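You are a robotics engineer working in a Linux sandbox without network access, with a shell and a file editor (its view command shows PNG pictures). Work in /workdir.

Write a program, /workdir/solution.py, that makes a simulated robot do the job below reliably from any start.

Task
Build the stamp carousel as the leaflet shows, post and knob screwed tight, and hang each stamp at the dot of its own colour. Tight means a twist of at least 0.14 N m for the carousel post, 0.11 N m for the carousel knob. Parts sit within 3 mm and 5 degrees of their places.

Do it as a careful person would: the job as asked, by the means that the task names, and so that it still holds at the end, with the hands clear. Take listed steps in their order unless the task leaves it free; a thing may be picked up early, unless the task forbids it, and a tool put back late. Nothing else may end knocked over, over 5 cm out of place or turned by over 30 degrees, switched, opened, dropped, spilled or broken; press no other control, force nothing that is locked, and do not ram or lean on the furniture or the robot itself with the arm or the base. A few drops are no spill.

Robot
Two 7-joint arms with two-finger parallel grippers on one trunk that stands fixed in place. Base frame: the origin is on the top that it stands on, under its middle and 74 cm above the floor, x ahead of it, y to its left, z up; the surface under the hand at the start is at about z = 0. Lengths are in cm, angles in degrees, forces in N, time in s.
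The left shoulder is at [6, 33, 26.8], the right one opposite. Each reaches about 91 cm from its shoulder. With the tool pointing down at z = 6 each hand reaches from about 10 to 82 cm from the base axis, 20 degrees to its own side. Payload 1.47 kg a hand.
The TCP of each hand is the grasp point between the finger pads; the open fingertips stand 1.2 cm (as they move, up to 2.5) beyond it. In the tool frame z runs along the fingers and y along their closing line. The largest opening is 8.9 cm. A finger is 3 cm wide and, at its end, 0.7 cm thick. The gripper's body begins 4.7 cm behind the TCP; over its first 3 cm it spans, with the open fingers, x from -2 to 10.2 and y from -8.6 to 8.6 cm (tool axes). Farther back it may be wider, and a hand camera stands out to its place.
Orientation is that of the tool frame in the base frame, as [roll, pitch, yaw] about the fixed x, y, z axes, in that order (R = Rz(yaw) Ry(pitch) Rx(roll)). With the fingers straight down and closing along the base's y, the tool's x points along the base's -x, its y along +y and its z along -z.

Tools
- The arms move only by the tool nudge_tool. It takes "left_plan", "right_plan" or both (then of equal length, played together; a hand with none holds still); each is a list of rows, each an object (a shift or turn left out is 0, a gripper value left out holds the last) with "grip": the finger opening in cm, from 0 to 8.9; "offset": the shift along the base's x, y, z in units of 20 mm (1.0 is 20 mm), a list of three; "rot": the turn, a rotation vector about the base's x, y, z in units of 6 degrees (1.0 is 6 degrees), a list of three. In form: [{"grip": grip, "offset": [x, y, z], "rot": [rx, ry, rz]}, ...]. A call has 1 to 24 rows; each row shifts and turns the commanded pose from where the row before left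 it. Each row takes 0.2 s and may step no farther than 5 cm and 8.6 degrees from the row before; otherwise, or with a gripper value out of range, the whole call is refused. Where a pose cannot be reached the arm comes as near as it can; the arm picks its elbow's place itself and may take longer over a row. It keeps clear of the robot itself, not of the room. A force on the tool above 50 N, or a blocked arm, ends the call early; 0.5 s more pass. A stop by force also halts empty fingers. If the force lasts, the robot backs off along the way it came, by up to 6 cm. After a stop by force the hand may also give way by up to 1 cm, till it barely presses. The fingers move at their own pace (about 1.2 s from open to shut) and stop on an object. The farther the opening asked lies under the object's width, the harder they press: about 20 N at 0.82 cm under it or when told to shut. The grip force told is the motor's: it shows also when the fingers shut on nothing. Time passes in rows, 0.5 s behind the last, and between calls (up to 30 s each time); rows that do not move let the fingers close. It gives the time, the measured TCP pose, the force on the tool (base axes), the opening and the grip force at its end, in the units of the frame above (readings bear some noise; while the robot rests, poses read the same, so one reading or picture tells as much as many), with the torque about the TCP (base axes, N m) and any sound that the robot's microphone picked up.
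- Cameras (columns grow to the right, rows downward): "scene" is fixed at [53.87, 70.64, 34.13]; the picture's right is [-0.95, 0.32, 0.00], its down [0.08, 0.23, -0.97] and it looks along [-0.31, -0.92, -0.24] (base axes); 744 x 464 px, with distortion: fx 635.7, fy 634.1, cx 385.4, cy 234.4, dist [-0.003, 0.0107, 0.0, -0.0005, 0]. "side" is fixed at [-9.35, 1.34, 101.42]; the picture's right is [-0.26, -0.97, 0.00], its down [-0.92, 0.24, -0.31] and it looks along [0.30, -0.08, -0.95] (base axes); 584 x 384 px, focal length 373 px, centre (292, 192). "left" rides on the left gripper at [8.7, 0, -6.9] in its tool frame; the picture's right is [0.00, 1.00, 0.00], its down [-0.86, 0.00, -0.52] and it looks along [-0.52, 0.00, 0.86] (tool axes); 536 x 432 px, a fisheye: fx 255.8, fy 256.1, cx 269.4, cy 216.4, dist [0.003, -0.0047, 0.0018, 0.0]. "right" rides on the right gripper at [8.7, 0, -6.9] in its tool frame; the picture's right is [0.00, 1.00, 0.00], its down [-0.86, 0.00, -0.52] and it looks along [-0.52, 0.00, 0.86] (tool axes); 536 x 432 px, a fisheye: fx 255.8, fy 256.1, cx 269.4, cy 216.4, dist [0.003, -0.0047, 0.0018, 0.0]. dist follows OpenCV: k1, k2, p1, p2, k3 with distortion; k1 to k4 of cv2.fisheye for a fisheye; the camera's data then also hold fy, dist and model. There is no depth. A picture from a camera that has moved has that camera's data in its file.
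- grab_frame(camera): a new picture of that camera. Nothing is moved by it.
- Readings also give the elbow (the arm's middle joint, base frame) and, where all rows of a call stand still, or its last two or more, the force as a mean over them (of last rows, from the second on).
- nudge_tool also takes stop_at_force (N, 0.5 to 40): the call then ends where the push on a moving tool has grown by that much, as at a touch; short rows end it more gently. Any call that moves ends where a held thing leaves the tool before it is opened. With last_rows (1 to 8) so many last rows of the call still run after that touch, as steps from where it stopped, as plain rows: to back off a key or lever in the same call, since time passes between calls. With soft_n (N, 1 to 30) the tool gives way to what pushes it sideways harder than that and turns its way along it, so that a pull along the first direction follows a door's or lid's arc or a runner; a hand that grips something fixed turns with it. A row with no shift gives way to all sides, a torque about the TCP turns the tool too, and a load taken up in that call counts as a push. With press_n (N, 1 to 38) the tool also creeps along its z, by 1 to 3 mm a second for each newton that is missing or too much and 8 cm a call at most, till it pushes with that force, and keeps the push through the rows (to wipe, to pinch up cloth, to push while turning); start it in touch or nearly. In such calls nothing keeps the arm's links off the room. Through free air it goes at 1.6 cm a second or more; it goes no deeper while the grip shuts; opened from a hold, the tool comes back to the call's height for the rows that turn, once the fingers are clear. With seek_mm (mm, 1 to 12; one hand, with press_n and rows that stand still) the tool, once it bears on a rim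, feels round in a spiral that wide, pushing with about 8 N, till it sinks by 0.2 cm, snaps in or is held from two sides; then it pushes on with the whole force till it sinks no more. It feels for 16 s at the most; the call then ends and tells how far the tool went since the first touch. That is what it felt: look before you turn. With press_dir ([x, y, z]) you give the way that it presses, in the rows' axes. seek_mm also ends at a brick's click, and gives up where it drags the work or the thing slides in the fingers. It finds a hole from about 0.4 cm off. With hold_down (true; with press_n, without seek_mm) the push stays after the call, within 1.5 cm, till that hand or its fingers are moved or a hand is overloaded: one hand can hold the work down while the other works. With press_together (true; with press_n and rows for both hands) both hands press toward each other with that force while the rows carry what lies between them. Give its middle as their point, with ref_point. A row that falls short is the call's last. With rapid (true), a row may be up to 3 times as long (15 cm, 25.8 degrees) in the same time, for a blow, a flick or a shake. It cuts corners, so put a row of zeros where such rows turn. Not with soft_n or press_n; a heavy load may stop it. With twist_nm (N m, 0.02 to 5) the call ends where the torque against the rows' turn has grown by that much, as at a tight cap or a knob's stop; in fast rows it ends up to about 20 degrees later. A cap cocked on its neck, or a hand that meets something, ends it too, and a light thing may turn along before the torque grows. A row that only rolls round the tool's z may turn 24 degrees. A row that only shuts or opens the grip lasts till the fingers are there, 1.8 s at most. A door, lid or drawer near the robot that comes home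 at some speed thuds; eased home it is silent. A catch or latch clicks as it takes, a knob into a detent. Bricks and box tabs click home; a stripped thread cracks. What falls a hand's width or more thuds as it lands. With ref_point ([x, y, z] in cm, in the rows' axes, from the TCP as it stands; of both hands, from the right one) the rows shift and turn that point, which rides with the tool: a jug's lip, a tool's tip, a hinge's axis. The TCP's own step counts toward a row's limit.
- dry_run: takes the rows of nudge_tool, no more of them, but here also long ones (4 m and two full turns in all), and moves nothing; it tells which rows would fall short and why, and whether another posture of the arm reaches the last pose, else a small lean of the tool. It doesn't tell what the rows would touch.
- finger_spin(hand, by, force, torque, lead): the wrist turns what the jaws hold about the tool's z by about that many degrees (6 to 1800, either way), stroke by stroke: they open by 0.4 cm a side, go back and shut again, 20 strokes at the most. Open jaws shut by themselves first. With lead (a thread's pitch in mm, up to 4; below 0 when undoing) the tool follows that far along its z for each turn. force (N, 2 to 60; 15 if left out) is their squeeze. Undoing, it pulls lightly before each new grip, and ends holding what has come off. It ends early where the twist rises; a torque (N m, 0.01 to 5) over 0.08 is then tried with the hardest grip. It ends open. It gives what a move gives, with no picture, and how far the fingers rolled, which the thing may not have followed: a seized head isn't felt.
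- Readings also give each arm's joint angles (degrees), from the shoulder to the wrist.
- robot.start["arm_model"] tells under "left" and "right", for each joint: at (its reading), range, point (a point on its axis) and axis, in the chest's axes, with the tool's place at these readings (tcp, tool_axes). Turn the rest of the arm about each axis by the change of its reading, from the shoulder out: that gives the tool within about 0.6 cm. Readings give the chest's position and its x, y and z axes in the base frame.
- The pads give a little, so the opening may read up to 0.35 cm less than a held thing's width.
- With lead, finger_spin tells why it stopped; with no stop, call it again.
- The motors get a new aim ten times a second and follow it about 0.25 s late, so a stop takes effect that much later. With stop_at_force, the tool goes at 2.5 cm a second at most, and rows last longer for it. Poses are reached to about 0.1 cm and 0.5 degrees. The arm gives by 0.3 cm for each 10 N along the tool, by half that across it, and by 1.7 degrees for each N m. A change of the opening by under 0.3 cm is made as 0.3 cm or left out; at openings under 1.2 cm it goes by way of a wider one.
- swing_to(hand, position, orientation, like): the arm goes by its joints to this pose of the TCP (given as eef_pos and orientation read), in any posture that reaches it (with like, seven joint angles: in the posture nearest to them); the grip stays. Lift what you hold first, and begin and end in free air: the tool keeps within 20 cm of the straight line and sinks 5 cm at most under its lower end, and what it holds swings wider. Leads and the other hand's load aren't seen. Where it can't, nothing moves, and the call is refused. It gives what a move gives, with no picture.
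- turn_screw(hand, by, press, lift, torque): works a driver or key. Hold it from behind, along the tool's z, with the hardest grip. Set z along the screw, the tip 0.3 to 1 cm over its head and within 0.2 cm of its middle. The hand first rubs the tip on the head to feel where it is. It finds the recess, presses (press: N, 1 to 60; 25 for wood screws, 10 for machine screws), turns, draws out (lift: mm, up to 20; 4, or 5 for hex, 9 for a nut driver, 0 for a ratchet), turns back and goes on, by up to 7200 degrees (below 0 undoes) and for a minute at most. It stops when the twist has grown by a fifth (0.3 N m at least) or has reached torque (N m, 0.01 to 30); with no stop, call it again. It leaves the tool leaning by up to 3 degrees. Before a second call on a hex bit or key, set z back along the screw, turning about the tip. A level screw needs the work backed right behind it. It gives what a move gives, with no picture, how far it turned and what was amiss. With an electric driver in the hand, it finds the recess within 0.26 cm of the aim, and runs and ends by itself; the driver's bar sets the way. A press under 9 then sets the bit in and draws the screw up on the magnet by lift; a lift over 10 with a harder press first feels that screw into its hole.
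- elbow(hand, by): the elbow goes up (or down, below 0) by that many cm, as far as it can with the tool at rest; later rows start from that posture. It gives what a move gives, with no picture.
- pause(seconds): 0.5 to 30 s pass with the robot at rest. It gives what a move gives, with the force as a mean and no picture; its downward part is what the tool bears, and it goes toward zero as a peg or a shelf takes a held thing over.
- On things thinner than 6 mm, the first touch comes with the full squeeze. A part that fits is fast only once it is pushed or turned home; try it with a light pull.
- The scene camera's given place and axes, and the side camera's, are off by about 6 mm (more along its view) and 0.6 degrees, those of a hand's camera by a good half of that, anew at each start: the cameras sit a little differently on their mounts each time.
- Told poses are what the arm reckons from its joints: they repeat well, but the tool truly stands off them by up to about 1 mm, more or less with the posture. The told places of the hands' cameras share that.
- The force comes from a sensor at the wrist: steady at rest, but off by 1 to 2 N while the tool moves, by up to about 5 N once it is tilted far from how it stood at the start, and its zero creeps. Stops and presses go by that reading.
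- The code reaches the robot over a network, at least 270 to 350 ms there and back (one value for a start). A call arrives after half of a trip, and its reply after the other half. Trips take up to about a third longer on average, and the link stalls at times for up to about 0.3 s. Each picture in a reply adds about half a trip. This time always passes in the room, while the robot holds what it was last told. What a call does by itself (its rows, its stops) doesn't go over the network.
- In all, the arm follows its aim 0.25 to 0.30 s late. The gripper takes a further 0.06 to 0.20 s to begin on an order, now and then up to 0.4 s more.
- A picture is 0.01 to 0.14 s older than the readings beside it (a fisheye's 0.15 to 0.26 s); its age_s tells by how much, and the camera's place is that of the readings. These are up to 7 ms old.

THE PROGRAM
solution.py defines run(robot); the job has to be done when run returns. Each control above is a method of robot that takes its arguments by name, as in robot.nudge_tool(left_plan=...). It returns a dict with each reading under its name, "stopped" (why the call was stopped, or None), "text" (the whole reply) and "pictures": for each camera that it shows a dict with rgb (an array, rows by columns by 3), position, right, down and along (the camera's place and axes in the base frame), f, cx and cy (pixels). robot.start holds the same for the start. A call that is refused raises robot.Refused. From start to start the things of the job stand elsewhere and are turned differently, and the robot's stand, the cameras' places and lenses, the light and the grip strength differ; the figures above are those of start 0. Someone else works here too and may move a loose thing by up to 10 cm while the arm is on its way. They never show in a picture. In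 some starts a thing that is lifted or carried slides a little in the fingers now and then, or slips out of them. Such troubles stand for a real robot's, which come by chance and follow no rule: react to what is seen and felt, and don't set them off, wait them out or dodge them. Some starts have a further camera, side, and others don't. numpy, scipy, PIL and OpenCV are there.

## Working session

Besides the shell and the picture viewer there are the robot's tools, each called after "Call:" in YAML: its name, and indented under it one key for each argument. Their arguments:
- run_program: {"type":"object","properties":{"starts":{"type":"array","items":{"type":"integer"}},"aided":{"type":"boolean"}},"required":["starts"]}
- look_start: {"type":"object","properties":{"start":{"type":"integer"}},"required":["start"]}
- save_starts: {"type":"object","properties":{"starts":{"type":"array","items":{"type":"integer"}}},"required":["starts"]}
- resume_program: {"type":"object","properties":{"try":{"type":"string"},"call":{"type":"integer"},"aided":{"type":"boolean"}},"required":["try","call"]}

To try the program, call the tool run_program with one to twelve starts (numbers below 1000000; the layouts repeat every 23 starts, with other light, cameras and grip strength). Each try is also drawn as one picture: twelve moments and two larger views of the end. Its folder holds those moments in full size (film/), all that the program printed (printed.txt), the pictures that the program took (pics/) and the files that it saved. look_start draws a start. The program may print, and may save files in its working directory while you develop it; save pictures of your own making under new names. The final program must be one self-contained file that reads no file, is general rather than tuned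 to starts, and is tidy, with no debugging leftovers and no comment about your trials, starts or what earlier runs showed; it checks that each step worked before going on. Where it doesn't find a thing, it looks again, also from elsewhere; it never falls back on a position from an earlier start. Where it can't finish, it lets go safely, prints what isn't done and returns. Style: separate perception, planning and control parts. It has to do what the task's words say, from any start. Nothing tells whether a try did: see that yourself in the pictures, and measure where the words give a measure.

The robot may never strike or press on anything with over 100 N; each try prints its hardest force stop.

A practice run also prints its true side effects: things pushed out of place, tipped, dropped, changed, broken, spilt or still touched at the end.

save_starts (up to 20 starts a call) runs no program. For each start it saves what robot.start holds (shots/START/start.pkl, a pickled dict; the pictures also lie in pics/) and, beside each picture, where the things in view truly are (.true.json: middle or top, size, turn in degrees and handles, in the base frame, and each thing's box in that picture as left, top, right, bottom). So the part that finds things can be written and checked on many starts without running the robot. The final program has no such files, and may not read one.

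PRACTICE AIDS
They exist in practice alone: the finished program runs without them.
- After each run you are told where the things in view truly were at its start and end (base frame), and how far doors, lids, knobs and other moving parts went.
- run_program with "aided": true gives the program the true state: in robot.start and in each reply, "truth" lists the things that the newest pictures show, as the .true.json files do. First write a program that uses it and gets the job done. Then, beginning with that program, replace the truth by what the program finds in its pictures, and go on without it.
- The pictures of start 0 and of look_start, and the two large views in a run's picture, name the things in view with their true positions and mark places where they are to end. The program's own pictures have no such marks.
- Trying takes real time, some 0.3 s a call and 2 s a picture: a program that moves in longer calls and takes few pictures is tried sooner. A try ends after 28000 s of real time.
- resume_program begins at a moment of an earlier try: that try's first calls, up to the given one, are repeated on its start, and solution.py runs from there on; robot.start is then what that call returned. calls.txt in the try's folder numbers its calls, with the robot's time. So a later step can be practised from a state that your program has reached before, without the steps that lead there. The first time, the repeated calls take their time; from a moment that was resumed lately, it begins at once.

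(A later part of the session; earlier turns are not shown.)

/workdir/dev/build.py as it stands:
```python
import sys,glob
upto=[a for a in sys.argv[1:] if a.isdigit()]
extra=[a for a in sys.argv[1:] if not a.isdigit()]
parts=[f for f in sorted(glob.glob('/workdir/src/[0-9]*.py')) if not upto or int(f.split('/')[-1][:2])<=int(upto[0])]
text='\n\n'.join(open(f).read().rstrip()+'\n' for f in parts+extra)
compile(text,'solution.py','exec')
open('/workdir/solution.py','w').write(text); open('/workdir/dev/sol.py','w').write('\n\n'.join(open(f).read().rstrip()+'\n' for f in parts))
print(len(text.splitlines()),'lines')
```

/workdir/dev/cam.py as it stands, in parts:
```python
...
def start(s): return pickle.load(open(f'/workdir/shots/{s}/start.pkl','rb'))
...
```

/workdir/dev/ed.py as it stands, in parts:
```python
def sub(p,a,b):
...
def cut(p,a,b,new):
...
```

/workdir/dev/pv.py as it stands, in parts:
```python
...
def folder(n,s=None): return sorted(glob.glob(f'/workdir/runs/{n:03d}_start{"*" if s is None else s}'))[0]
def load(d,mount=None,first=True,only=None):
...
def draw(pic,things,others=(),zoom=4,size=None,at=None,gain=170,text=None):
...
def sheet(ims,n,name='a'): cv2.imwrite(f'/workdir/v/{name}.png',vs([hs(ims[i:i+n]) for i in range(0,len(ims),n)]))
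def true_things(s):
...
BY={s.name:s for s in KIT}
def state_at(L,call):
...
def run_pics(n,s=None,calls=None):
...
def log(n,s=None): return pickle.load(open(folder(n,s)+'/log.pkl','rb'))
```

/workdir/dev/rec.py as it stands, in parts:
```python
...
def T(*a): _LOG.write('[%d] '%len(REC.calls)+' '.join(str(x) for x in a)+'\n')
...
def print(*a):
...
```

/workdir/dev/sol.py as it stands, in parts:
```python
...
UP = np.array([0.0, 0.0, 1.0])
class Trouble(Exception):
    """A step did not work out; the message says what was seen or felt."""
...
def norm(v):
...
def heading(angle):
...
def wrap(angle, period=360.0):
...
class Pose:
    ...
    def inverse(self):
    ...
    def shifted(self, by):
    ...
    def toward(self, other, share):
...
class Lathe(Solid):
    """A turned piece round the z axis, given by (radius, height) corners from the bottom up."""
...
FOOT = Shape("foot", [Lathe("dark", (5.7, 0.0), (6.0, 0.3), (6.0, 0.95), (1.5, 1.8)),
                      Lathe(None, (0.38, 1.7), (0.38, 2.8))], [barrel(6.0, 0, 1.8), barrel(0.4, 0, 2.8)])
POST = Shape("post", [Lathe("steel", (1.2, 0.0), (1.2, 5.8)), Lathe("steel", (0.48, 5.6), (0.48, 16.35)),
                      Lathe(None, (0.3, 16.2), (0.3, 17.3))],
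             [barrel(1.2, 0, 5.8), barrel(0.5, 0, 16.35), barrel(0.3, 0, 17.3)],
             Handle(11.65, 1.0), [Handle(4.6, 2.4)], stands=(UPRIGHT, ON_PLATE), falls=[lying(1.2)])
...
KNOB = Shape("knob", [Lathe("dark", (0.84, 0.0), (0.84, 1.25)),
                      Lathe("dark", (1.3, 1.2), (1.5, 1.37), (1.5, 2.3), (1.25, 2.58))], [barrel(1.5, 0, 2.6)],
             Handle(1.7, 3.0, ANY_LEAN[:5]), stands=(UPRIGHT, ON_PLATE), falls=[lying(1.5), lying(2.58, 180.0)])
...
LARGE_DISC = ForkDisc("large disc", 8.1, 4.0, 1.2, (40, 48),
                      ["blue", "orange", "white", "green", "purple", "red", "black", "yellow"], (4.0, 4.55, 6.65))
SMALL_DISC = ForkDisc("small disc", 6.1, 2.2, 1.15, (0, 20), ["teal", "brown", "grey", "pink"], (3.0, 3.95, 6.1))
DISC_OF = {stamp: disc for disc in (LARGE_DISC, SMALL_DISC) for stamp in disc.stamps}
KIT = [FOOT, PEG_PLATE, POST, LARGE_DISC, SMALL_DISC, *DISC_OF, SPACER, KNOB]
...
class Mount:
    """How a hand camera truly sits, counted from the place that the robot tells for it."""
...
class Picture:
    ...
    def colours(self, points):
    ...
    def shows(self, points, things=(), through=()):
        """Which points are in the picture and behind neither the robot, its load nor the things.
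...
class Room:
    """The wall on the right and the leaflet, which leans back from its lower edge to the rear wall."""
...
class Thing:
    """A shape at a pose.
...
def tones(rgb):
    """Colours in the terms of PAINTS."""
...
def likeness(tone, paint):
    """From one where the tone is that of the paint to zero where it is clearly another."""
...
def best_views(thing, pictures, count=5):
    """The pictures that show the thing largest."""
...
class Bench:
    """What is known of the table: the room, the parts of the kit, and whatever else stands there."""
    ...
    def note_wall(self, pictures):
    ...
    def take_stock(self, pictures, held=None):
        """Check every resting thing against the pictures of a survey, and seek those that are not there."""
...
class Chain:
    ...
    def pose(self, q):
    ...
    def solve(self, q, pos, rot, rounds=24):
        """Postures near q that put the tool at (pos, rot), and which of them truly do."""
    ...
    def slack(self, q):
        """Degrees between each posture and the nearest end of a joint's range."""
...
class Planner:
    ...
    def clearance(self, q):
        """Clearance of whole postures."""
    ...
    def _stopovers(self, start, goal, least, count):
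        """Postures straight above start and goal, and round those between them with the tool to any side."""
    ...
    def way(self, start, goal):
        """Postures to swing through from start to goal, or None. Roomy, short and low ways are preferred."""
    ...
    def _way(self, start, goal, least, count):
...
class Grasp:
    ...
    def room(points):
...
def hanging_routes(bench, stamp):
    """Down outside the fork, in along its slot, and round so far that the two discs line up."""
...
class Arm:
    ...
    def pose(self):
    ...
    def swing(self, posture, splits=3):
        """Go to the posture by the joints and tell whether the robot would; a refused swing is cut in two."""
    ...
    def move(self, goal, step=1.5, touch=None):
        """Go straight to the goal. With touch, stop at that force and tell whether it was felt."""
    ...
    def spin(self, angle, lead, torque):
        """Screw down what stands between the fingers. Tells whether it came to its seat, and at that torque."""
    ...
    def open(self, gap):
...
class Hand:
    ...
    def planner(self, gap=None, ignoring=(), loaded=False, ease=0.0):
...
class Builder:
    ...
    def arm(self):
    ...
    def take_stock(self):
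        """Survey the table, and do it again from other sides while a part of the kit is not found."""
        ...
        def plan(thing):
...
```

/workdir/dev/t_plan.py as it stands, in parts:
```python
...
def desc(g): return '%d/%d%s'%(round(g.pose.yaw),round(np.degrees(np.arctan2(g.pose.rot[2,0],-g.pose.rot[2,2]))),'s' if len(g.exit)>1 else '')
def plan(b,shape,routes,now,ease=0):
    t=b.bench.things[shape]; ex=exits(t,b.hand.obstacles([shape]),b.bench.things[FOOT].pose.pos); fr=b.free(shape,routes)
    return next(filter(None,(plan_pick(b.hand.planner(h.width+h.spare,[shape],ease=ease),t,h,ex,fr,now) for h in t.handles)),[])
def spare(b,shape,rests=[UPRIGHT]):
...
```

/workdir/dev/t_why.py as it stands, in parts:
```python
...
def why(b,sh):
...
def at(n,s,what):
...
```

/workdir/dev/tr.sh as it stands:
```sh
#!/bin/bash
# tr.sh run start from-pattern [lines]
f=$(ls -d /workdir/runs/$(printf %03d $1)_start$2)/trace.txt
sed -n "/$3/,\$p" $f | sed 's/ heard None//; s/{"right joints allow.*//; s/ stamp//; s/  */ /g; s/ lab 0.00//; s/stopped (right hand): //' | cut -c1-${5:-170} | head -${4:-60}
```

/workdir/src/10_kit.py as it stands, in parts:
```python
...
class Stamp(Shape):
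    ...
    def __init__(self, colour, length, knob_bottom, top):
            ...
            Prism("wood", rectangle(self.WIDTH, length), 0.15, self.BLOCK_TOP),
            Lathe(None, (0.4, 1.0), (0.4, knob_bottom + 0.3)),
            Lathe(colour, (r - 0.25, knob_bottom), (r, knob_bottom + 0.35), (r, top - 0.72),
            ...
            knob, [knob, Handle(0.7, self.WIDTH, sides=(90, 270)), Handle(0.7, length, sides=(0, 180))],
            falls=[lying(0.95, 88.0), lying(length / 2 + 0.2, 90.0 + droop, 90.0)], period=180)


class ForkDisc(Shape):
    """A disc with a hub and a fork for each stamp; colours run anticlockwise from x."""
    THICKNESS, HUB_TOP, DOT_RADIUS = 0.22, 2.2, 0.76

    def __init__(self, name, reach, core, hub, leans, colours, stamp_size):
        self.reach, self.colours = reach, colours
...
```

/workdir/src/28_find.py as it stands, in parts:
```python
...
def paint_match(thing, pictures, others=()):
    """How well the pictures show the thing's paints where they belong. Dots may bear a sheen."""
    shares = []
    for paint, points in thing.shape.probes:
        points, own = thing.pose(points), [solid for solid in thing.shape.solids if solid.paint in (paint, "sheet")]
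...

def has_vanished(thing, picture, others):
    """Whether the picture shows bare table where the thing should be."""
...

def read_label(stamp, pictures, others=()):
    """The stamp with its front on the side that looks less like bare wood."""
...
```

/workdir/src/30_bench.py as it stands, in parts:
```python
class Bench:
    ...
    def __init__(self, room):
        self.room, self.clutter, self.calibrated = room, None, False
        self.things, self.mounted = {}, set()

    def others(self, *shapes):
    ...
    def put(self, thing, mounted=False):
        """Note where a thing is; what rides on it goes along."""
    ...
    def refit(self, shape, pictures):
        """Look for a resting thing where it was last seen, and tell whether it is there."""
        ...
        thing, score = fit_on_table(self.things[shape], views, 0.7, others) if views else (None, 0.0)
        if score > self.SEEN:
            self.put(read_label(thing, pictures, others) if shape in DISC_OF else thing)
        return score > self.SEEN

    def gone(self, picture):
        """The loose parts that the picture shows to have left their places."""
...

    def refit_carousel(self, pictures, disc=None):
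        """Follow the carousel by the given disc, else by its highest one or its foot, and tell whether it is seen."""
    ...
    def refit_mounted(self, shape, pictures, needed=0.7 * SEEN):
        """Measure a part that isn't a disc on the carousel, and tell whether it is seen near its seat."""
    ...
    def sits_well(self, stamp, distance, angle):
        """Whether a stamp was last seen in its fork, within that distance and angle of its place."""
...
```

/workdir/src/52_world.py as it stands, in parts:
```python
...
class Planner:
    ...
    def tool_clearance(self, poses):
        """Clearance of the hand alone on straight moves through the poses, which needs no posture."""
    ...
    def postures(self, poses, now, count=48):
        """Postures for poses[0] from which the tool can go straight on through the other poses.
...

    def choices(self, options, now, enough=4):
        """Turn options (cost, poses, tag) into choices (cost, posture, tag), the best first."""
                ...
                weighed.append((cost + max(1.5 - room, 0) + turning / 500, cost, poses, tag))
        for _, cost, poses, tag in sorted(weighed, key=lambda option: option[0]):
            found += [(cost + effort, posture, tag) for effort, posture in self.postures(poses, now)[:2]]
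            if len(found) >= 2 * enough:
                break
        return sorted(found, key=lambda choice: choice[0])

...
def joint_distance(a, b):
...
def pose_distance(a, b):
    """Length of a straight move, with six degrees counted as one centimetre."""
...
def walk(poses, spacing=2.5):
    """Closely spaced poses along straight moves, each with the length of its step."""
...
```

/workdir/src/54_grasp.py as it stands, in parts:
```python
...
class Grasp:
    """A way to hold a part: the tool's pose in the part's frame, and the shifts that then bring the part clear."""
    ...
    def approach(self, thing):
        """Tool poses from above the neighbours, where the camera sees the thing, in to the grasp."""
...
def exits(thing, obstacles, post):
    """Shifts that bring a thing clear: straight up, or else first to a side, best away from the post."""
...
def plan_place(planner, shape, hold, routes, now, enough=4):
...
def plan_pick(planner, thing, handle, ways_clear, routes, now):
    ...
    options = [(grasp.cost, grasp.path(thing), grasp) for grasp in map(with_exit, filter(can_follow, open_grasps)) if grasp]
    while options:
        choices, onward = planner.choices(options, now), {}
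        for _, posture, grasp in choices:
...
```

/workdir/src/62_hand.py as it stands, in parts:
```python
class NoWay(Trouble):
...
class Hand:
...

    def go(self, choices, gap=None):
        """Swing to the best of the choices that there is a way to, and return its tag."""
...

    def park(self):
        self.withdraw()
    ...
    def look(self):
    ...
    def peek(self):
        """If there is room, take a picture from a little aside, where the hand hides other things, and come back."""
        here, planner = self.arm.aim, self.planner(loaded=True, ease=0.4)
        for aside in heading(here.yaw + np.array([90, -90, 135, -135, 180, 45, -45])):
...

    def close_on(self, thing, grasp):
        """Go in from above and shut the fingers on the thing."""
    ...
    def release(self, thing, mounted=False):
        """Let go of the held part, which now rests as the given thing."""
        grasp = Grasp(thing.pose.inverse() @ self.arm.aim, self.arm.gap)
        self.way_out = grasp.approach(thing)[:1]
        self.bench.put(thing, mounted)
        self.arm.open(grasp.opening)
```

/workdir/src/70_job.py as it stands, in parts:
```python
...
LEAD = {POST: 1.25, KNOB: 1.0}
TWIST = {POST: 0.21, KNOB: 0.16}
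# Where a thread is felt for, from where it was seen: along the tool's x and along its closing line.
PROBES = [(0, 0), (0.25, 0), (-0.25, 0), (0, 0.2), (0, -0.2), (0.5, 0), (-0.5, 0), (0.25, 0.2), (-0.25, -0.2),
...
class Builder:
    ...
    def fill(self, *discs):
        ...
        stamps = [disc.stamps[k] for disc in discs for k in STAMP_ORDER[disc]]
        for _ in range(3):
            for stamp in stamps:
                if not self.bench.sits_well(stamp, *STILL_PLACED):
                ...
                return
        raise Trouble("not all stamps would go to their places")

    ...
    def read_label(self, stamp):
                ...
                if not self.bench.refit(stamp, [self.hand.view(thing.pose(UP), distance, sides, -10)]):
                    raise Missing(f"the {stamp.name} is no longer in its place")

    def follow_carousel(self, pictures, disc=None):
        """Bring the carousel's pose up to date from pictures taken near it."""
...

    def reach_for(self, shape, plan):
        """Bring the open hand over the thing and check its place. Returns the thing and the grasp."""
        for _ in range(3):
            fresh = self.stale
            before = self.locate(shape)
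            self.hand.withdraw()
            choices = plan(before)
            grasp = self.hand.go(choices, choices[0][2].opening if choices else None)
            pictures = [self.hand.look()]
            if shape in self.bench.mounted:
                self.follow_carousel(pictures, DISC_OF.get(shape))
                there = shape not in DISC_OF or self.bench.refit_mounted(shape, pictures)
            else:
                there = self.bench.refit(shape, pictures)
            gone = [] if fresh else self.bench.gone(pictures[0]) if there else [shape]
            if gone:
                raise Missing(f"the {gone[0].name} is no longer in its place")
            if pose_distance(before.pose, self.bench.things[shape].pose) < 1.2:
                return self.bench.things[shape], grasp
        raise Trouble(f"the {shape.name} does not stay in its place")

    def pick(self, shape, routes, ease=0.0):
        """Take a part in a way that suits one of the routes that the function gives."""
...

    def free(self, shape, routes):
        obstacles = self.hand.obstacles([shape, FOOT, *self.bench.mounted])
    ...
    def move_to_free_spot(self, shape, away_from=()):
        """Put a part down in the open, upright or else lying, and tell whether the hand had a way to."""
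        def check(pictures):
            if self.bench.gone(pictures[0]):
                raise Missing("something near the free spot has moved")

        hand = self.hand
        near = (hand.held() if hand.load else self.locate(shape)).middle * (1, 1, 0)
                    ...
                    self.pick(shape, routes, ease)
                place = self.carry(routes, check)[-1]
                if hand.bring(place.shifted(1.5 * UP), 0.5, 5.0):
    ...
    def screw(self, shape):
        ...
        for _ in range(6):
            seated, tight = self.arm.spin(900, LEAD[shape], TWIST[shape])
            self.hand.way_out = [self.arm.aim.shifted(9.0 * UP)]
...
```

```bash
cd /workdir && dev/tr.sh 31 12 "hang the purple" 100 170 | grep -v "inhand\|~ nudge_tool stopped in row .* changed"
```

```text
[184] ===== hang the purple cpu 67 clock 564.9
[190] refit purple True d [ 0.18 -0.02 0. ] yaw -0.4 tilt 0.0 sup 0.65 paint 0.99 lab 2.39
[190] take purple [ 13.7 -12.02 0. ] y172.5 t0.0 side 7 lean -35 w 2.2 exit 1
[196] REFUSED swing_to it found no way there; nothing moved
[202] release purple off [0.07 0.03 0.17] F [ 0.3 -0.4 0.4]
[203] PRINT Trying to hang the purple: the arm has no free way there.
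[208] refit purple False d [0. 0. 0.] yaw 0.0 tilt 88.0 sup 0.81 paint 0.29 lab 2.39
[208] PRINT Trying to hang the purple: the purple stamp is no longer in its place.
[236] refit purple False d [0. 0. 0.] yaw 0.0 tilt 88.0 sup 0.81 paint 0.55 lab 2.39
[236] stock: missing ['purple'] lying [] changed [] leaflet 50.8
[265] stock: missing ['purple'] lying [] changed [] leaflet 50.8
[294] stock: missing [] lying ['purple'] changed [('purple stamp', '[ 24.83 -35.73 0.95] y179.6 t88.0')] leaflet 50.8
[297] refit purple False d [0. 0. 0.] yaw 0.0 tilt 88.0 sup 0.70 paint 0.29 lab 6.77
[297] PRINT Trying to hang the purple: the purple stamp is no longer in its place.
[325] refit purple False d [0. 0. 0.] yaw 0.0 tilt 88.0 sup 0.70 paint 0.55 lab 6.77
[325] stock: missing ['purple'] lying [] changed [] leaflet 50.8
[355] stock: missing [] lying ['purple'] changed [('purple stamp', '[ 24.82 -35.72 0.95] y179.4 t88.0')] leaflet 50.8
[358] refit purple False d [0. 0. 0.] yaw 0.0 tilt 88.0 sup 0.67 paint 0.29 lab 4.66
[358] PRINT Trying to hang the purple: the purple stamp is no longer in its place.
[386] refit purple False d [0. 0. 0.] yaw 0.0 tilt 88.0 sup 0.67 paint 0.54 lab 4.66
[386] stock: missing ['purple'] lying [] changed [] leaflet 50.8
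[415] stock: missing [] lying ['purple'] changed [('purple stamp', '[ 24.81 -35.74 0.95] y179.5 t88.0')] leaflet 50.8
[418] refit purple False d [0. 0. 0.] yaw 0.0 tilt 88.0 sup 0.67 paint 0.30 lab 4.66
[418] PRINT Trying to hang the purple: the purple stamp is no longer in its place.
[446] refit purple False d [0. 0. 0.] yaw 0.0 tilt 88.0 sup 0.67 paint 0.53 lab 4.66
[446] stock: missing ['purple'] lying [] changed [] leaflet 50.8
[476] stock: missing [] lying ['purple'] changed [('purple stamp', '[ 24.84 -35.74 0.95] y179.5 t88.0')] leaflet 50.8
[479] refit purple False d [0. 0. 0.] yaw 0.0 tilt 88.0 sup 0.70 paint 0.29 lab 4.66
[479] PRINT Trying to hang the purple: the purple stamp is no longer in its place.
[507] refit purple False d [0. 0. 0.] yaw 0.0 tilt 88.0 sup 0.70 paint 0.53 lab 4.66
[507] stock: missing ['purple'] lying [] changed [] leaflet 50.8
[537] stock: missing ['purple'] lying [] changed [] leaflet 50.8
[566] stock: missing [] lying ['purple'] changed [('purple stamp', '[ 24.84 -35.73 0.95] y179.5 t88.0')] leaflet 50.8
[569] refit purple False d [0. 0. 0.] yaw 0.0 tilt 88.0 sup 0.71 paint 0.30 lab 6.78
[569] PRINT Trying to hang the purple: the purple stamp is no longer in its place.
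[597] refit purple False d [0. 0. 0.] yaw 0.0 tilt 88.0 sup 0.71 paint 0.54 lab 6.78
[597] stock: missing ['purple'] lying [] changed [] leaflet 50.8
[627] stock: missing [] lying ['purple'] changed [('purple stamp', '[ 24.82 -35.72 0.95] y179.3 t88.0')] leaflet 50.8
[630] refit purple True d [-0.23 -0.04 0. ] yaw 0.2 tilt 88.0 sup 0.65 paint 0.95 lab 4.93
[630] take purple [ 24.6 -35.76 0.95] y179.5 t88.0 side 180 lean 45 w 4.0 exit 1
[638] refit large disc True d [ 0. 0.03 -0.09] yaw 0.0 tilt 0.1 sup 0.60 paint 1.04
[641] release purple off [-0.03 0.01 0.04] F [ 1. -1.3 0.2]
[645] refit large disc True d [-0.01 -0.02 0. ] yaw 0.2 tilt 0.1 sup 0.55 paint 1.04
[645] mounted purple True rel [-0.07 -0.03 0. ] [ 0.48 -1.4 1.87] sup 0.53 paint 0.98
[645] ===== hang the white cpu 609 clock 1674.9
[650] refit white True d [-0.25 0.01 0. ] yaw 1.5 tilt 0.0 sup 0.53 paint 0.93 lab 23.01
[650] take white [ 7.32 -42.43 0. ] y54.8 t0.0 side -68 lean -55 w 2.2 exit 1
[652] PRINT Trying to hang the white: a move ended early: it fell short.
[657] refit white False d [0. 0. 0.] yaw 0.0 tilt 0.0 sup 0.53 paint 0.51 lab 23.01
[657] PRINT Trying to hang the white: the white stamp is no longer in its place.
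[685] stock: missing [] lying [] changed [] leaflet 50.8
[690] refit white True d [-0.06 0.02 0. ] yaw -0.8 tilt 0.0 sup 0.49 paint 0.69 lab 24.14
[690] take white [ 7.49 -42.43 0. ] y53.4 t0.0 side -82 lean -35 w 2.2 exit 1
[700] release white off [0.02 0.03 0.09] F [ 1.1 -0.9 0. ]
[701] PRINT Trying to hang the white: the arm has no free way there.
[706] refit white True d [0.03 0.17 0. ] yaw -0.6 tilt 0.0 sup 0.59 paint 0.99 lab 24.46
[706] take white [ 28.03 -35.58 0. ] y89.4 t0.0 side 165 lean 0 w 2.2 exit 1
[712] REFUSED swing_to it found no way there; nothing moved
[717] refit large disc True d [0.06 0. 0.02] yaw 0.0 tilt 0.4 sup 0.58 paint 1.04
[720] release white off [-0.12 0.01 -0. ] F [ 1. -0.7 0.3]
[724] refit large disc True d [-0.01 -0.02 -0.01] yaw -0.1 tilt 0.3 sup 0.62 paint 1.05
[724] mounted white True rel [-0.07 -0.03 0. ] [-0.39 0.33 0.36] sup 0.69 paint 1.08
[724] ===== hang the black cpu 634 clock 1834.1
[727] refit black True d [0.08 0.05 0. ] yaw 0.9 tilt 0.0 sup 0.59 paint 1.08 lab 7.09
[727] take black [29.54 6.76 0. ] y-172.7 t0.0 side 15 lean 0 w 2.2 exit 1
[734] refit large disc True d [ 0.11 -0. -0.04] yaw 0.2 tilt 0.8 sup 0.60 paint 1.01
[737] release black off [ 0.05 -0.03 0.04] F [ 0.8 -0.7 0. ]
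[741] refit large disc True d [-0.05 -0. -0.01] yaw -0.1 tilt 0.5 sup 0.62 paint 1.04
[741] mounted black True rel [-0.04 -0.03 -0. ] [ 0.52 -0.7 0.29] sup 0.64 paint 1.08
[741] ===== hang the orange cpu 636 clock 1865.4
[744] refit orange True d [0.11 0.06 0. ] yaw -0.8 tilt 0.0 sup 0.61 paint 1.08 lab 7.43
[744] take orange [22.49 2.5 0. ] y-148.5 t0.0 side -15 lean 0 w 2.2 exit 1
[752] refit large disc True d [-0.14 0.07 0.01] yaw 0.1 tilt 0.3 sup 0.67 paint 1.02
[755] release orange off [-0.05 -0.02 -0.04] F [ 1. -0.8 0.7]
[759] refit large disc True d [ 0.02 0.05 -0.01] yaw -0.3 tilt 0.1 sup 0.67 paint 1.02
[759] mounted orange True rel [ 0.13 -0.09 0.01] [-0.17 0.76 -0.49] sup 0.62 paint 1.08
[759] ===== hang the red cpu 639 clock 1904.4
[763] refit red True d [-0.01 -0.11 0. ] yaw -0.7 tilt 0.0 sup 0.52 paint 1.08 lab 5.07
[763] take red [20.72 14.19 0. ] y41.8 t0.0 side -15 lean 0 w 2.2 exit 1
[770] refit large disc True d [ 0.05 -0.12 0.08] yaw 0.1 tilt 0.4 sup 0.59 paint 1.03
[773] release red off [0. 0.13 0.02] F [ 1.1 -1.1 0.5]
[777] refit large disc True d [-0.01 -0.08 -0.06] yaw -0.1 tilt 0.2 sup 0.65 paint 1.03
[777] mounted red True rel [0.18 0. 0.01] [-1.01 0.04 -0.04] sup 0.69 paint 1.08
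[777] ===== hang the green cpu 641 clock 1940.5
[781] refit green True d [-0.04 0. 0. ] yaw -0.2 tilt 0.0 sup 0.73 paint 1.08 lab 11.11
[781] take green [ 19.07 -39.91 0. ] y-169.1 t0.0 side 165 lean -20 w 2.2 exit 1
[790] release green off [-0.06 -0.01 0.09] F [ 0.7 -1. 0.4]
[791] PRINT Trying to hang the green: the arm has no free way there.
[799] refit green True d [0. 0.11 0. ] yaw 0.3 tilt 0.0 sup 0.64 paint 1.08 lab 11.42
```

```bash
cd /workdir/dev; python3 - <<'E'
from pv import *
P,L=run_pics(31,12,{208,297,630,657,*range(212,237)})
th=state_at(L,297)[0]; sh=BY['purple stamp']; t=th[sh]; O=[o for s,o in th.items() if s is not sh]
S=[p for p in P if p.call in (208,297,630)]+best_views(t,[p for p in P if 210<p.call<240],4)
w=state_at(L,657)[0][BY['white stamp']]
sheet([draw(p,[t],O,size=130,zoom=2,text=p.call) for p in S]+[draw(P[-1],[w],size=130,zoom=2)],4)
for p,t in [(p,t) for p in S]+[(P[-1],w)]:
  for paint,q in t.shape.probes:
    pts=t.pose(q); own=[s for s in t.shape.solids if s.paint==paint]; v=p.shows(pts,[t,*[o for o in O if o.shape is not t.shape]],own); T=tones(p.colours(pts))[v]
    if len(T): print(p.call,paint,v.sum(),np.median(T,0),'%.2f'%likeness(T,paint).mean())
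E
```

```text
208 wood 10 [ 0.26 -0.01  0.02] 0.00
208 purple 10 [-0.63  0.54  0.91] 1.00
297 wood 10 [0.12 0.   0.  ] 0.00
297 purple 10 [-0.72  0.56  0.93] 1.00
630 wood 9 [-1.11  0.26 -0.39] 0.79
630 purple 10 [-1.    0.47  0.79] 0.84
236 wood 10 [-0.11  0.01 -0.05] 0.03
236 purple 10 [-0.77  0.51  0.85] 1.00
230 wood 10 [ 0.09  0.01 -0.03] 0.00
230 purple 10 [-0.65  0.54  0.89] 1.00
233 wood 10 [-0.1   0.01 -0.04] 0.12
233 purple 10 [-0.71  0.51  0.86] 1.00
215 wood 10 [-0.18  0.02 -0.04] 0.20
215 purple 10 [-0.7   0.49  0.81] 1.00
657 wood 2 [-0.78  0.19 -0.22] 1.00
657 white 10 [-0.42  0.01 -0.07] 0.18
```

View /workdir/v/a.png

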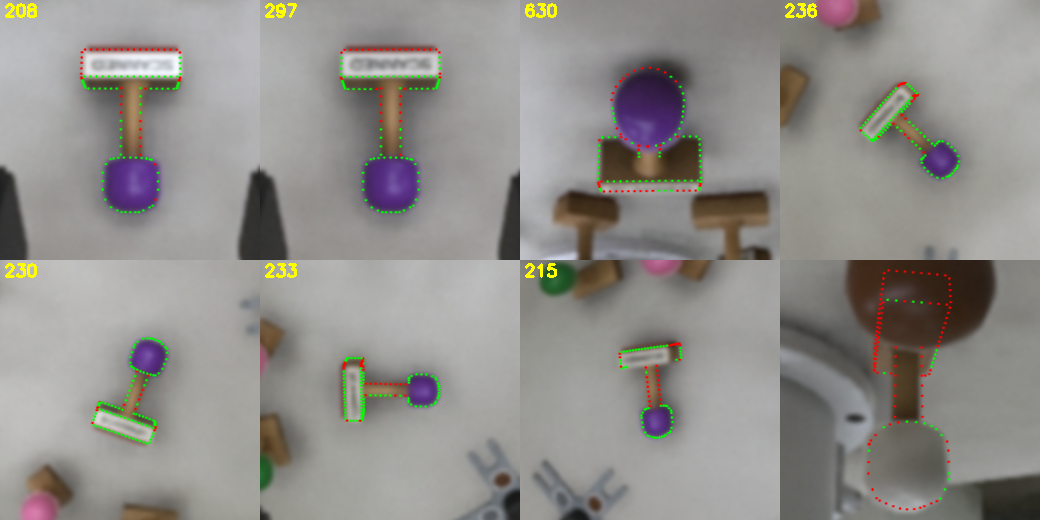

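```bash
cd /workdir/dev; cat > t_yaw.py <<'E'
from pv import *
for a in sys.argv[1:]:
    n,s=map(int,a.split('/')); L=log(n,s); out=[]; last={}
    st={x[0]:x[2] for x in L['notes'] if x[1]=='state'}; on=False
    for i,(name,kw,c) in enumerate(L['calls'],1):
        for t in c.get('truth') or []:
            k=t['name'][0].upper()
            if 'fork disc' in t['name'] and t['centre'][2]>5 and on and (k not in last or abs(wrap(t['yaw']-last[k]))>1.5): last[k]=t['yaw']; out.append('%s%d'%(k,t['yaw']))
        if i in st:
            on|='small' in st[i]
            th=state_at(L,i)[0]
            if on: out.append('|%d %s (%.0f %.0f)'%(i,st[i].split()[0][:2]+'.'+st[i].split()[2][:3],th[LARGE_DISC].pose.yaw,th[SMALL_DISC].pose.yaw))
    print(a,' '.join(out))
E
python3 t_yaw.py 31/{2,12,1,4} 29/6; cat > t1.py <<'E'
from t_why import *
b=at(31,12,'purple'); sh=BY['purple stamp']; why(b,sh)
print([r[-1].pos for r in spare(b,sh)][::8])
for r in (hanging_routes(b.bench,sh),spare(b,sh)):
    ch=plan(b,sh,r,b.arm.joints); print([(desc(c[2]),c[2].spare,round(c[0],1),bool(b.hand.planner(3.2).way(b.arm.joints,c[1]))) for c in ch[:6]])
E
python3 t1.py; dev/tr.sh 31 12 "hang the purple" 9 170
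```

```text
31/2 |348 pu.sma (-100 -92) L-100 S-108 S-104 S-109 S-101 |407 pu.kno (-100 -101) |432 sc.kno (-100 -101) L-111 S-111 |435 ha.tea (-100 -101) S-101 |464 ha.gre (-100 -101) |483 ha.bro (-100 -101) |506 ha.pin (-100 -101) |533 in.sta (-100 -101) |557 ta.han (-111 -101)
31/12 |875 pu.sma (-120 35) L-120 S27 S-128 S-120 |896 pu.kno (-120 -120) |924 sc.kno (-120 -120) L-127 S-127 |927 ha.tea (-120 -120) S-122 |948 ha.gre (-120 -121) S-126 S-124 S-122 |1005 ha.bro (-120 -121) S-120 |1024 ha.pin (-120 -120) |1092 in.sta (-120 -121) |1116 ta.han (-128 -121)
31/1 |316 pu.sma (-60 94) L-60 S86 S117 S-68 S-60 |339 pu.kno (-60 -60) |364 sc.kno (-60 -60) L-65 S-65 |367 ha.tea (-60 -60) S-61 |401 ha.gre (-60 -60) |419 ha.bro (-60 -60) |442 ha.pin (-60 -61) |465 in.sta (-60 -60) |489 ta.han (-65 -61)
31/4 |543 pu.sma (160 -92) L160 S-101 S-103 S152 S160 |564 pu.kno (160 160) |588 sc.kno (160 160) L156 S155 |591 ha.tea (160 160) S157 |616 ha.gre (160 157) |644 ha.bro (160 158) S160 |663 ha.pin (160 160) |682 in.sta (160 160) |706 ta.han (156 159)
29/6 |314 pu.sma (39 -36) L40 S-36 S39 |337 pu.kno (40 39) |366 sc.kno (40 39) L27 S27 |369 ha.tea (40 39) S40 |394 ha.gre (40 40) |414 ha.bro (40 40) |487 ha.pin (40 40) |512 in.sta (40 40) |536 ta.han (27 40)
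purple stamp [ 13.52 -11.99   0.  ] wall 44 exits 25 [1, 3] near [('grey ', 11), ('space', 14), ('teal ', 9)] clutter 12.3
    right best tool 5.59 n 123 40 ['-90/0 5.6/4.6', '-105/0 5.3/4.9', '105/0 5.3/4.6', '30/20 5.1/1.4', '120/0 4.9/5.0', '-15/20 4.9/2.1', '15/0 4.9/4.6']
    left best tool 5.59 n 123 60 ['-90/0 5.6/1.4', '-105/0 5.3/1.1', '105/0 5.3/0.9', '30/20 5.1/0.8', '-30/20 5.0/0.8', '120/0 4.9/0.9', '-15/20 4.9/0.8']
[array([40.  ,  4.25,  0.  ]), array([ 28.  , -35.75,   0.  ]), array([ 14.  , -11.75,   0.  ])]
[('15/0', 1.7, np.float64(7.5), False), ('15/0', 1.7, np.float64(7.6), False), ('165/0', 1.7, np.float64(7.7), False), ('-150/0', 1.7, np.float64(7.8), False), ('165/0', 1.7, np.float64(7.8), False), ('-150/0', 1.7, np.float64(7.9), False)]
[('0/0', 1.7, np.float64(6.3), False), ('15/0', 1.7, np.float64(6.5), False), ('180/0', 1.7, np.float64(6.7), False), ('-150/0', 1.7, np.float64(6.9), False), ('15/0', 1.7, np.float64(6.9), False), ('150/0', 1.7, np.float64(6.9), False)]bash: dev/tr.sh: No such file or directory
```

```bash
cd /workdir/dev; cat > t1.py <<'E'
from t_why import *
b=at(31,12,'purple'); sh=BY['purple stamp']
ch=plan(b,sh,hanging_routes(b.bench,sh),b.arm.joints); pl=b.hand.planner(3.9); now=b.arm.joints
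print(now,b.arm.pose.pos,b.bench.room.walls[0])
for c in ch[:3]: print(c[1].round(),pl.chain.pose(c[1]).pos,pl.clearance(np.linspace(now,c[1],14)).round(1),len(pl._stopovers(now,c[1],1,140)))
L=log(31,12)
for i,(n,k,c) in enumerate(L['calls'][160:203],161):
    if n=='swing_to' and 'right_eef_pos' in c: print(i,c['right_joint angles'],c['right_eef_pos'])
t=time.time(); w=pl._way(now,ch[0][1],1.0,400); print(w and np.round(w),time.time()-t)
t=time.time(); w=pl._way(now,ch[0][1],0.3,140); print(w and np.round(w),time.time()-t)
E
python3 t1.py
```

```text
[ 16.1 -43.2  10.2 164.2   8.2  58.5 -26. ] [ 28.42 -21.99  15.91] Line(point=array([ 25.  , -57.75,   0.  ]), facing=np.float64(84.5))
[-154.   63. -132.  169.   44.   71. -153.] [ 13.52 -11.99  12.51] [ 3.4  2.3  4.4 -1.3 -7.7 -9.1 -5.3 -3.  -4.8 -3.  -4.4 -2.9  2.5  3.4] 140
[-157.   65. -130.  168.   47.   73. -125.] [ 13.52 -11.99  12.51] [ 3.4  2.2  4.4 -1.4 -7.7 -9.  -5.  -2.3 -4.5 -3.5 -4.  -2.8  1.3  3.4] 140
[-152.   61. -134.  169.   42.   69. -151.] [ 13.52 -11.99  12.51] [ 3.4  2.3  4.5 -1.3 -7.7 -9.2 -5.4 -3.  -4.6 -2.7 -4.4 -2.9  2.5  3.4] 140
166 [44.3, 8.1, 18.3, 105.3, -28.3, 98.1, 149.0] [34.57, -4.36, 26.07]
167 [16.8, -30.1, -17.4, 161.9, -11.6, 47.4, 99.1] [34.38, -32.7, 12.55]
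174 [8.3, -49.9, -6.1, 165.6, -4.2, 64.2, 4.4] [28.84, -31.86, 17.09]
175 [13.8, -51.0, 7.7, 168.0, 6.8, 62.5, -29.4] [26.88, -24.83, 15.92]
186 [23.9, -43.6, 27.5, 152.7, 19.7, 68.5, 3.9] [21.84, -10.12, 20.95]
187 [62.7, -17.8, 7.9, 144.0, -7.2, 64.5, -15.2] [19.2, -4.61, 16.86]
188 [141.2, -46.9, -35.5, 170.1, -55.6, 81.7, -37.0] [11.95, -11.98, 12.06]
195 [97.1, -28.7, -45.5, 136.6, -27.7, 118.5, 32.6] [24.25, -28.15, 25.99]
197 [72.0, 4.3, -51.8, 129.7, -4.1, 108.1, 89.0] [25.02, -28.34, 19.85]
198 [55.2, 37.2, -65.9, 123.3, 19.2, 97.3, 145.5] [31.55, -36.0, 10.71]
None 33.65228343009949
None 10.870069980621338
```

```bash
cd /workdir && cat > dev/e.py <<'E'
from ed import *
# planning goes on when the best posture is poor, and when there is no way to it
sub('src/52_world.py','''        for _, cost, poses, tag in sorted(weighed, key=lambda option: option[0]):
            found += [(cost + effort, posture, tag) for effort, posture in self.postures(poses, now)[:2]]
            if len(found) >= 2 * enough:
                break
''','''        for weight, cost, poses, tag in sorted(weighed, key=lambda option: option[0]):
            found += [(cost + effort, posture, tag) for effort, posture in self.postures(poses, now)[:2]]
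            if len(found) >= 2 * enough and min(choice[0] for choice in found) < weight + 4.0:
                break
''')
sub('src/52_world.py','''    def choices(self''','''    def roomiest(self, start, goals, now):
        """The first goal that the tool can go straight to from the present posture, else the least cramped one.

        Returns it with its clearance; the tight place that the tool sets out from isn't counted.
        """
        def room(goal):
            q, least = now, self.tool_clearance([start.toward(goal, 0.3), goal])
            for pose, _ in walk([start.toward(goal, 0.3), goal]):
                q, good = self.chain.solve(q, pose.pos, pose.rot, rounds=8)
                least = min(least, self.clearance(q)[0], self.chain.slack(q)[0] / 10 - 0.4) if good[0] else -9.0
            return least

        return max(((goal, room(goal)) for goal in goals), key=lambda pair: min(pair[1], 0))

    def choices(self''')
cut('src/54_grasp.py','''    while options:
        choices, onward''',None,'''    while choices := planner.choices(options, now):
        onward = {}
        for _, posture, grasp in choices:
            if grasp not in onward:
                onward[grasp] = plan_place(planner, thing.shape, grasp.pose.inverse(), routes, posture, 1)
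        good = [(cost + onward[grasp][0][0], posture, grasp) for cost, posture, grasp in choices if onward[grasp]]
        yield from sorted(good, key=lambda choice: choice[0])
        options = [option for option in options if option[2] not in onward]
''')
cut('src/62_hand.py','    def go(self','    def park','''    def go(self, choices):
        """Swing to the first of the choices that there is a way to, and return its tag. For a grasp, open first."""
        self.withdraw()
        failed = []
        for _, posture, tag in choices:
            if len(failed) > 5:
                break
            if sum(joint_distance(posture, other) < 40 for other in failed) < 2:
                gap = tag.opening if isinstance(tag, Grasp) else None
                way = self.planner(gap, loaded=True).way(self.arm.joints, posture)
                if way and gap:
                    self.arm.open(gap)
                if way and all(self.arm.swing(stop) for stop in way):
                    return tag
                failed.append(posture)
        raise NoWay("the arm has no free way there")

''')
cut('src/62_hand.py','        here, planner = self.arm.aim','    def close_on','''        here = self.arm.aim
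        sides = heading(here.yaw + np.array([90, -90, 135, -135, 180, 45, -45]))
        there, room = self.planner(loaded=True, ease=0.4).roomiest(
            here, [here.shifted(5.5 * side + 3.0 * UP) for side in sides], self.arm.joints)
        if room < 0:
            return []
        self.arm.move(there)
        picture = self.look()
        self.arm.move(here)
        return [picture]

''')
cut('src/62_hand.py','        grasp = Grasp(thing.pose.inverse()',None,'''        grasp = Grasp(thing.pose.inverse() @ self.arm.aim, self.arm.gap)
        ways_out = [replace(grasp, slant=slant).approach(thing)[0] for slant in (1.0, 0.4, 0.0)]
        planner = self.planner(grasp.opening, [thing.shape], ease=0.7)
        self.way_out = [planner.roomiest(self.arm.aim, ways_out, self.arm.joints)[0]]
        self.bench.put(thing, mounted)
        self.arm.open(grasp.opening)
''')
cut('src/70_job.py','    def reach_for','    def free(self','''    def reach_for(self, shape, plan):
        """Bring the open hand over the thing and check its place. Returns the thing and the grasp."""
        for _ in range(3):
            before = self.locate(shape)
            self.hand.withdraw()
            grasp = self.hand.go(plan(before))
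            self.check_place(shape, [self.hand.look()])
            if pose_distance(before.pose, self.bench.things[shape].pose) < 1.2:
                return self.bench.things[shape], grasp
        raise Trouble(f"the {shape.name} does not stay in its place")

    def pick(self, shape, routes, ease=0.0):
        """Take a part in a way that suits one of the routes that the function gives."""
        def plan(thing):
            ways_clear = exits(thing, self.hand.obstacles([shape]), self.bench.things[FOOT].pose.pos)
            for handle in thing.handles:
                planner = self.hand.planner(handle.width + handle.spare, [shape], ease=ease)
                yield from plan_pick(planner, thing, handle, ways_clear, self.free(shape, routes()), self.arm.joints)

        self.hand.take(*self.reach_for(shape, plan))

''')
sub('src/70_job.py','''    def follow_carousel(self''','''    def check_place(self, shape, pictures):
        """Measure a part from near by, if need be from a second place, and look whether its neighbours are there."""
        if shape in self.bench.mounted:
            self.follow_carousel(pictures, DISC_OF.get(shape))
            there = shape not in DISC_OF or self.bench.refit_mounted(shape, pictures)
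        else:
            there = self.bench.refit(shape, pictures) or self.bench.refit(shape, pictures + self.hand.peek())
        self.miss(self.bench.gone(pictures[0]) if there else [shape])

    def miss(self, shapes):
        for shape in shapes:
            if self.bench.doubt(shape):
                raise Missing(f"the {shape.name} is no longer in its place")

    def follow_carousel(self''')
sub('src/70_job.py','''                    raise Missing(f"the {stamp.name} is no longer in its place")
''','''                    self.miss([stamp])
''')
sub('src/70_job.py','''        def check(pictures):
            if self.bench.gone(pictures[0]):
                raise Missing("something near the free spot has moved")

''','')
sub('src/70_job.py','self.carry(routes, check)[-1]','self.carry(routes, lambda pictures: self.miss(self.bench.gone(pictures[0])))[-1]')
sub('src/30_bench.py','self.things, self.mounted = {}, set()','self.things, self.mounted, self._doubted = {}, set(), {}')
sub('src/30_bench.py','''    def refit_carousel(self''','''    def doubt(self, shape):
        """Note that a picture did not show a part, and tell whether that is news: a survey outweighs one picture."""
        before, self._doubted[shape] = self._doubted.get(shape, np.inf), self.things[shape].middle
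        return norm(self._doubted[shape] - before) > 0.6

    def refit_carousel(self''')
cut('src/70_job.py','''        for _ in range(3):
            for stamp in stamps:''','        raise Trouble("not all','''        for rounds_left in range(3, -1, -1):
            self.attempt("inspect the discs", self.inspect, discs)
            amiss = [stamp for stamp in stamps if not self.bench.sits_well(stamp, *STILL_PLACED)]
            if not amiss:
                return
            for stamp in amiss if rounds_left else ():
                with contextlib.suppress(Trouble):
                    self.attempt(f"hang the {stamp.name}", self.hang, stamp)
''')
sub('src/70_job.py','self.arm.spin(900, LEAD[shape], TWIST[shape])','self.arm.spin(900, LEAD[shape], ROD_TWIST if shape is POST else TWIST[shape])')
sub('src/70_job.py','''TWIST = {POST: 0.21, KNOB: 0.16}
''','''TWIST, ROD_TWIST = {POST: 0.21, KNOB: 0.16}, 0.07
''')
cut('src/28_find.py','''    shares = []
    for paint, points in thing.shape.probes''','def has_vanished','''    shares, weights = [], []
    for paint, points in thing.shape.probes:
        points, own = thing.pose(points), [solid for solid in thing.shape.solids if solid.paint in (paint, "sheet")]
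        rgb = np.vstack([picture.colours(points)[picture.shows(points, [thing, *others], own)] for picture in pictures])
        sheens = (0.0, 0.15, 0.3) if len(points) == 1 else (0.0,)
        if len(rgb):
            shares.append(np.max([likeness(tones((rgb - sheen).clip(0)), paint) for sheen in sheens], 0).mean())
            weights.append(min(len(rgb) / len(points), 0.5))
    return float(np.exp(np.average(np.log(0.08 + np.array(shares)), weights=weights))) if shares else 0.0


''')
E
python3 dev/e.py && python3 dev/build.py dev/rec.py; cat dev/t_find.py
```

```text
2444 lines
from pv import *
ims=[]
for n,s in SETS[int(sys.argv[1]):int(sys.argv[2])]:
    m=Mount(); P,L=load(folder(n,s),m); T=true_things(s); TT={t.shape:t for t in T.values()}; t0=time.time()
    B=Bench(None or Room(())); B.note_wall(P); B.take_stock(P); out=[]
    for sh in KIT:
        t=B.things.get(sh)
        if t is None: out.append(sh.name+' NONE'); continue
        e=''
        if sh in TT:
            d=norm(t.pose.pos-TT[sh].pose.pos); a=wrap(t.pose.yaw-TT[sh].pose.yaw) if sh.period else 0
            if d>.15 or abs(a)>2: e='!!%.1f,%.0f'%(d,a)
        out.append('%s %.0f%s%s'%(sh.name[:3],100*t.support,'/%.1f'%t.label if sh in DISC_OF else '',e))
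    print(s,'%.0fs'%(time.time()-t0),'%.1f'%B.room.leaflet.point[0],' '.join(out))
    h=(B.clutter.field<0).sum(-1); im=cv2.applyColorMap((h*14).astype(np.uint8),cv2.COLORMAP_JET); im[h==0]=200; im=cv2.resize(im,None,fx=3,fy=3,interpolation=0)
    for t in B.others():
        for p in t.pose(t.shape.hull): cv2.circle(im,tuple(int(v) for v in ((p-B.clutter.corner)[1::-1]/.8*3)),1,(0,0,0),-1)
    cv2.putText(im,str(s),(4,16),0,.6,(0,0,0),2); ims.append(np.pad(im,((2,2),(2,2),(0,0))))
    pickle.dump(dict(room=B.room,clutter=B.clutter,things={t.shape.name:(t.pose,t.label) for t in B.others()}),open(f'/tmp/bench{s}.pkl','wb'))
sheet(ims,4,'c'+sys.argv[1])
```

```bash
cd /workdir && cat > dev/e.py <<'E'
from ed import *
sub('src/10_kit.py','Lathe(None, (0.4, 1.0), (0.4, knob_bottom + 0.3))','Lathe("wood", (0.4, 1.0), (0.4, knob_bottom + 0.3))')
sub('src/10_kit.py','''90.0 + droop, 90.0)], period=180)
''','''90.0 + droop, 90.0)], period=180)

    @functools.cached_property
    def probes(self):
        """The neck counts with the block, which the label may cover."""
        (wood, block), _, knob = super().probes
        return [(wood, np.vstack([block, np.linspace(1.6 * UP, (self.knob_bottom - 1) * UP, 6)])), knob]
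''')
sub('src/30_bench.py','''        if score > self.SEEN:
            self.put(read_label(thing, evidence.pictures, known) if shape in DISC_OF else thing)
''','''        if score > self.SEEN and not (shape in DISC_OF and is_other_stamp(thing, evidence.pictures, known)):
            self.put(read_label(thing, evidence.pictures, known) if shape in DISC_OF else thing)
''')
sub('src/28_find.py','''def read_label(''','''def is_other_stamp(stamp, pictures, others):
    """Whether what was taken for this stamp looks clearly more like one of another colour."""
    views = best_views(stamp, pictures)
    match = {shape: paint_match(Thing(shape, stamp.pose), views, others) for shape in DISC_OF}
    return max(match.values()) > match[stamp.shape] + 0.15


def read_label(''')
sub('dev/t_find.py',"100*t.support,","100*t.support*paint_match(t,best_views(t,P),B.others(sh)),")
sub('dev/t_plan.py',"return next(filter(None,(plan_pick(b.hand.planner(h.width+h.spare,[shape],ease=ease),t,h,ex,fr,now) for h in t.handles)),[])","return list(itertools.islice((c for h in t.handles for c in plan_pick(b.hand.planner(h.width+h.spare,[shape],ease=ease),t,h,ex,fr,now)),2))")
E
python3 dev/e.py && python3 dev/build.py dev/rec.py; cd dev; (python3 t_find.py 0 6 > /tmp/o1 2>&1 &) ; python3 t_find.py 6 13; sleep 5; cat /tmp/o1
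```

```text
2457 lines
Traceback (most recent call last):
  File "/workdir/dev/t_find.py", line 4, in <module>
    m=Mount(); P,L=load(folder(n,s),m); T=true_things(s); TT={t.shape:t for t in T.values()}; t0=time.time()
                   ~~~~^^^^^^^^^^^^^^^
  File "/workdir/dev/pv.py", line 21, in load
    if only is None or only(i): add(dict(c['pictures']['right'],rgb=cv2.imread(files[k])[...,::-1]),i)
                                                                               ~~~~~^^^
IndexError: list index out of rangeTraceback (most recent call last):
  File "/workdir/dev/t_find.py", line 4, in <module>
    m=Mount(); P,L=load(folder(n,s),m); T=true_things(s); TT={t.shape:t for t in T.values()}; t0=time.time()
                   ~~~~^^^^^^^^^^^^^^^
  File "/workdir/dev/pv.py", line 21, in load
    if only is None or only(i): add(dict(c['pictures']['right'],rgb=cv2.imread(files[k])[...,::-1]),i)
                                                                               ~~~~~^^^
IndexError: list index out of range
```

```bash
cd /workdir; for d in runs/0[23]*; do n=$(ls $d/pics 2>/dev/null | wc -l); [ $n -gt 20 ] && echo -n "${d#runs/} "; done; echo; df -h /workdir | tail -1; cat > dev/t_find.py <<'E'
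from pv import *
for a in sys.argv[1:]:
    n,s=map(int,a.split('/')); L=log(n,s); end=next(x[0] for x in L['notes'] if x[1]=='stock')
    m=Mount(); P,L=load(folder(n,s),m,False,lambda i:i<=end); T=true_things(s%23); TT={t.shape:t for t in T.values()}; t0=time.time()
    B=Bench(Room(())); B.note_wall(P); B.take_stock(P); out=[]
    for sh in KIT:
        t=B.things.get(sh)
        if t is None: out.append(sh.name+' NONE'); continue
        e=''
        if sh in TT:
            d=norm(t.pose.pos-TT[sh].pose.pos); y=wrap(t.pose.yaw-TT[sh].pose.yaw) if sh.period else 0
            if d>.3 or abs(y)>3: e='!!%.1f,%.0f/%.1f'%(d,y,t.label)
        sc=t.support*paint_match(t,best_views(t,P),B.others(sh))
        if e or sc<.6: out.append('%s %.0f%s'%(sh.name[:5],100*sc,e))
    print(a,'%.0fs'%(time.time()-t0),' '.join(out))
E
cd dev; (python3 t_find.py 31/{1,2,3,4,7} > /tmp/o1 2>&1 &) ; python3 t_find.py 31/{9,12,16} 29/{6,8,10}; cat /tmp/o1
```

```text
024_start0 024_start10 024_start5 024_start6 024_start8 024_start9 029_start10 029_start12 029_start16 029_start6 029_start8 031_start1 031_start12 031_start16 031_start2 031_start3 031_start4 031_start7 031_start9 
/dev/vda        252G  2.8G   79G   4% /
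31/9 39s blue  56!!0.1,-180/0.0 white 56 teal  58
31/12 41s white 52 pink  61!!0.0,-179/0.0
31/16 38s blue  60!!0.1,180/0.0 orang 73!!0.1,-180/0.0
29/6 36s post 57 teal  63!!0.1,-180/0.0
29/8 34s green 69!!0.0,-179/0.1 black 81!!0.0,180/0.0
29/10 28s 
31/1 36s post 59 green 68!!0.2,-179/0.0
31/2 38s brown 76!!0.1,-180/0.0
31/3 38s blue  60!!0.1,180/0.0
31/4 34s white 57 red s 72!!0.0,-180/0.0
31/7 34s blue  66!!0.1,179/0.0
```

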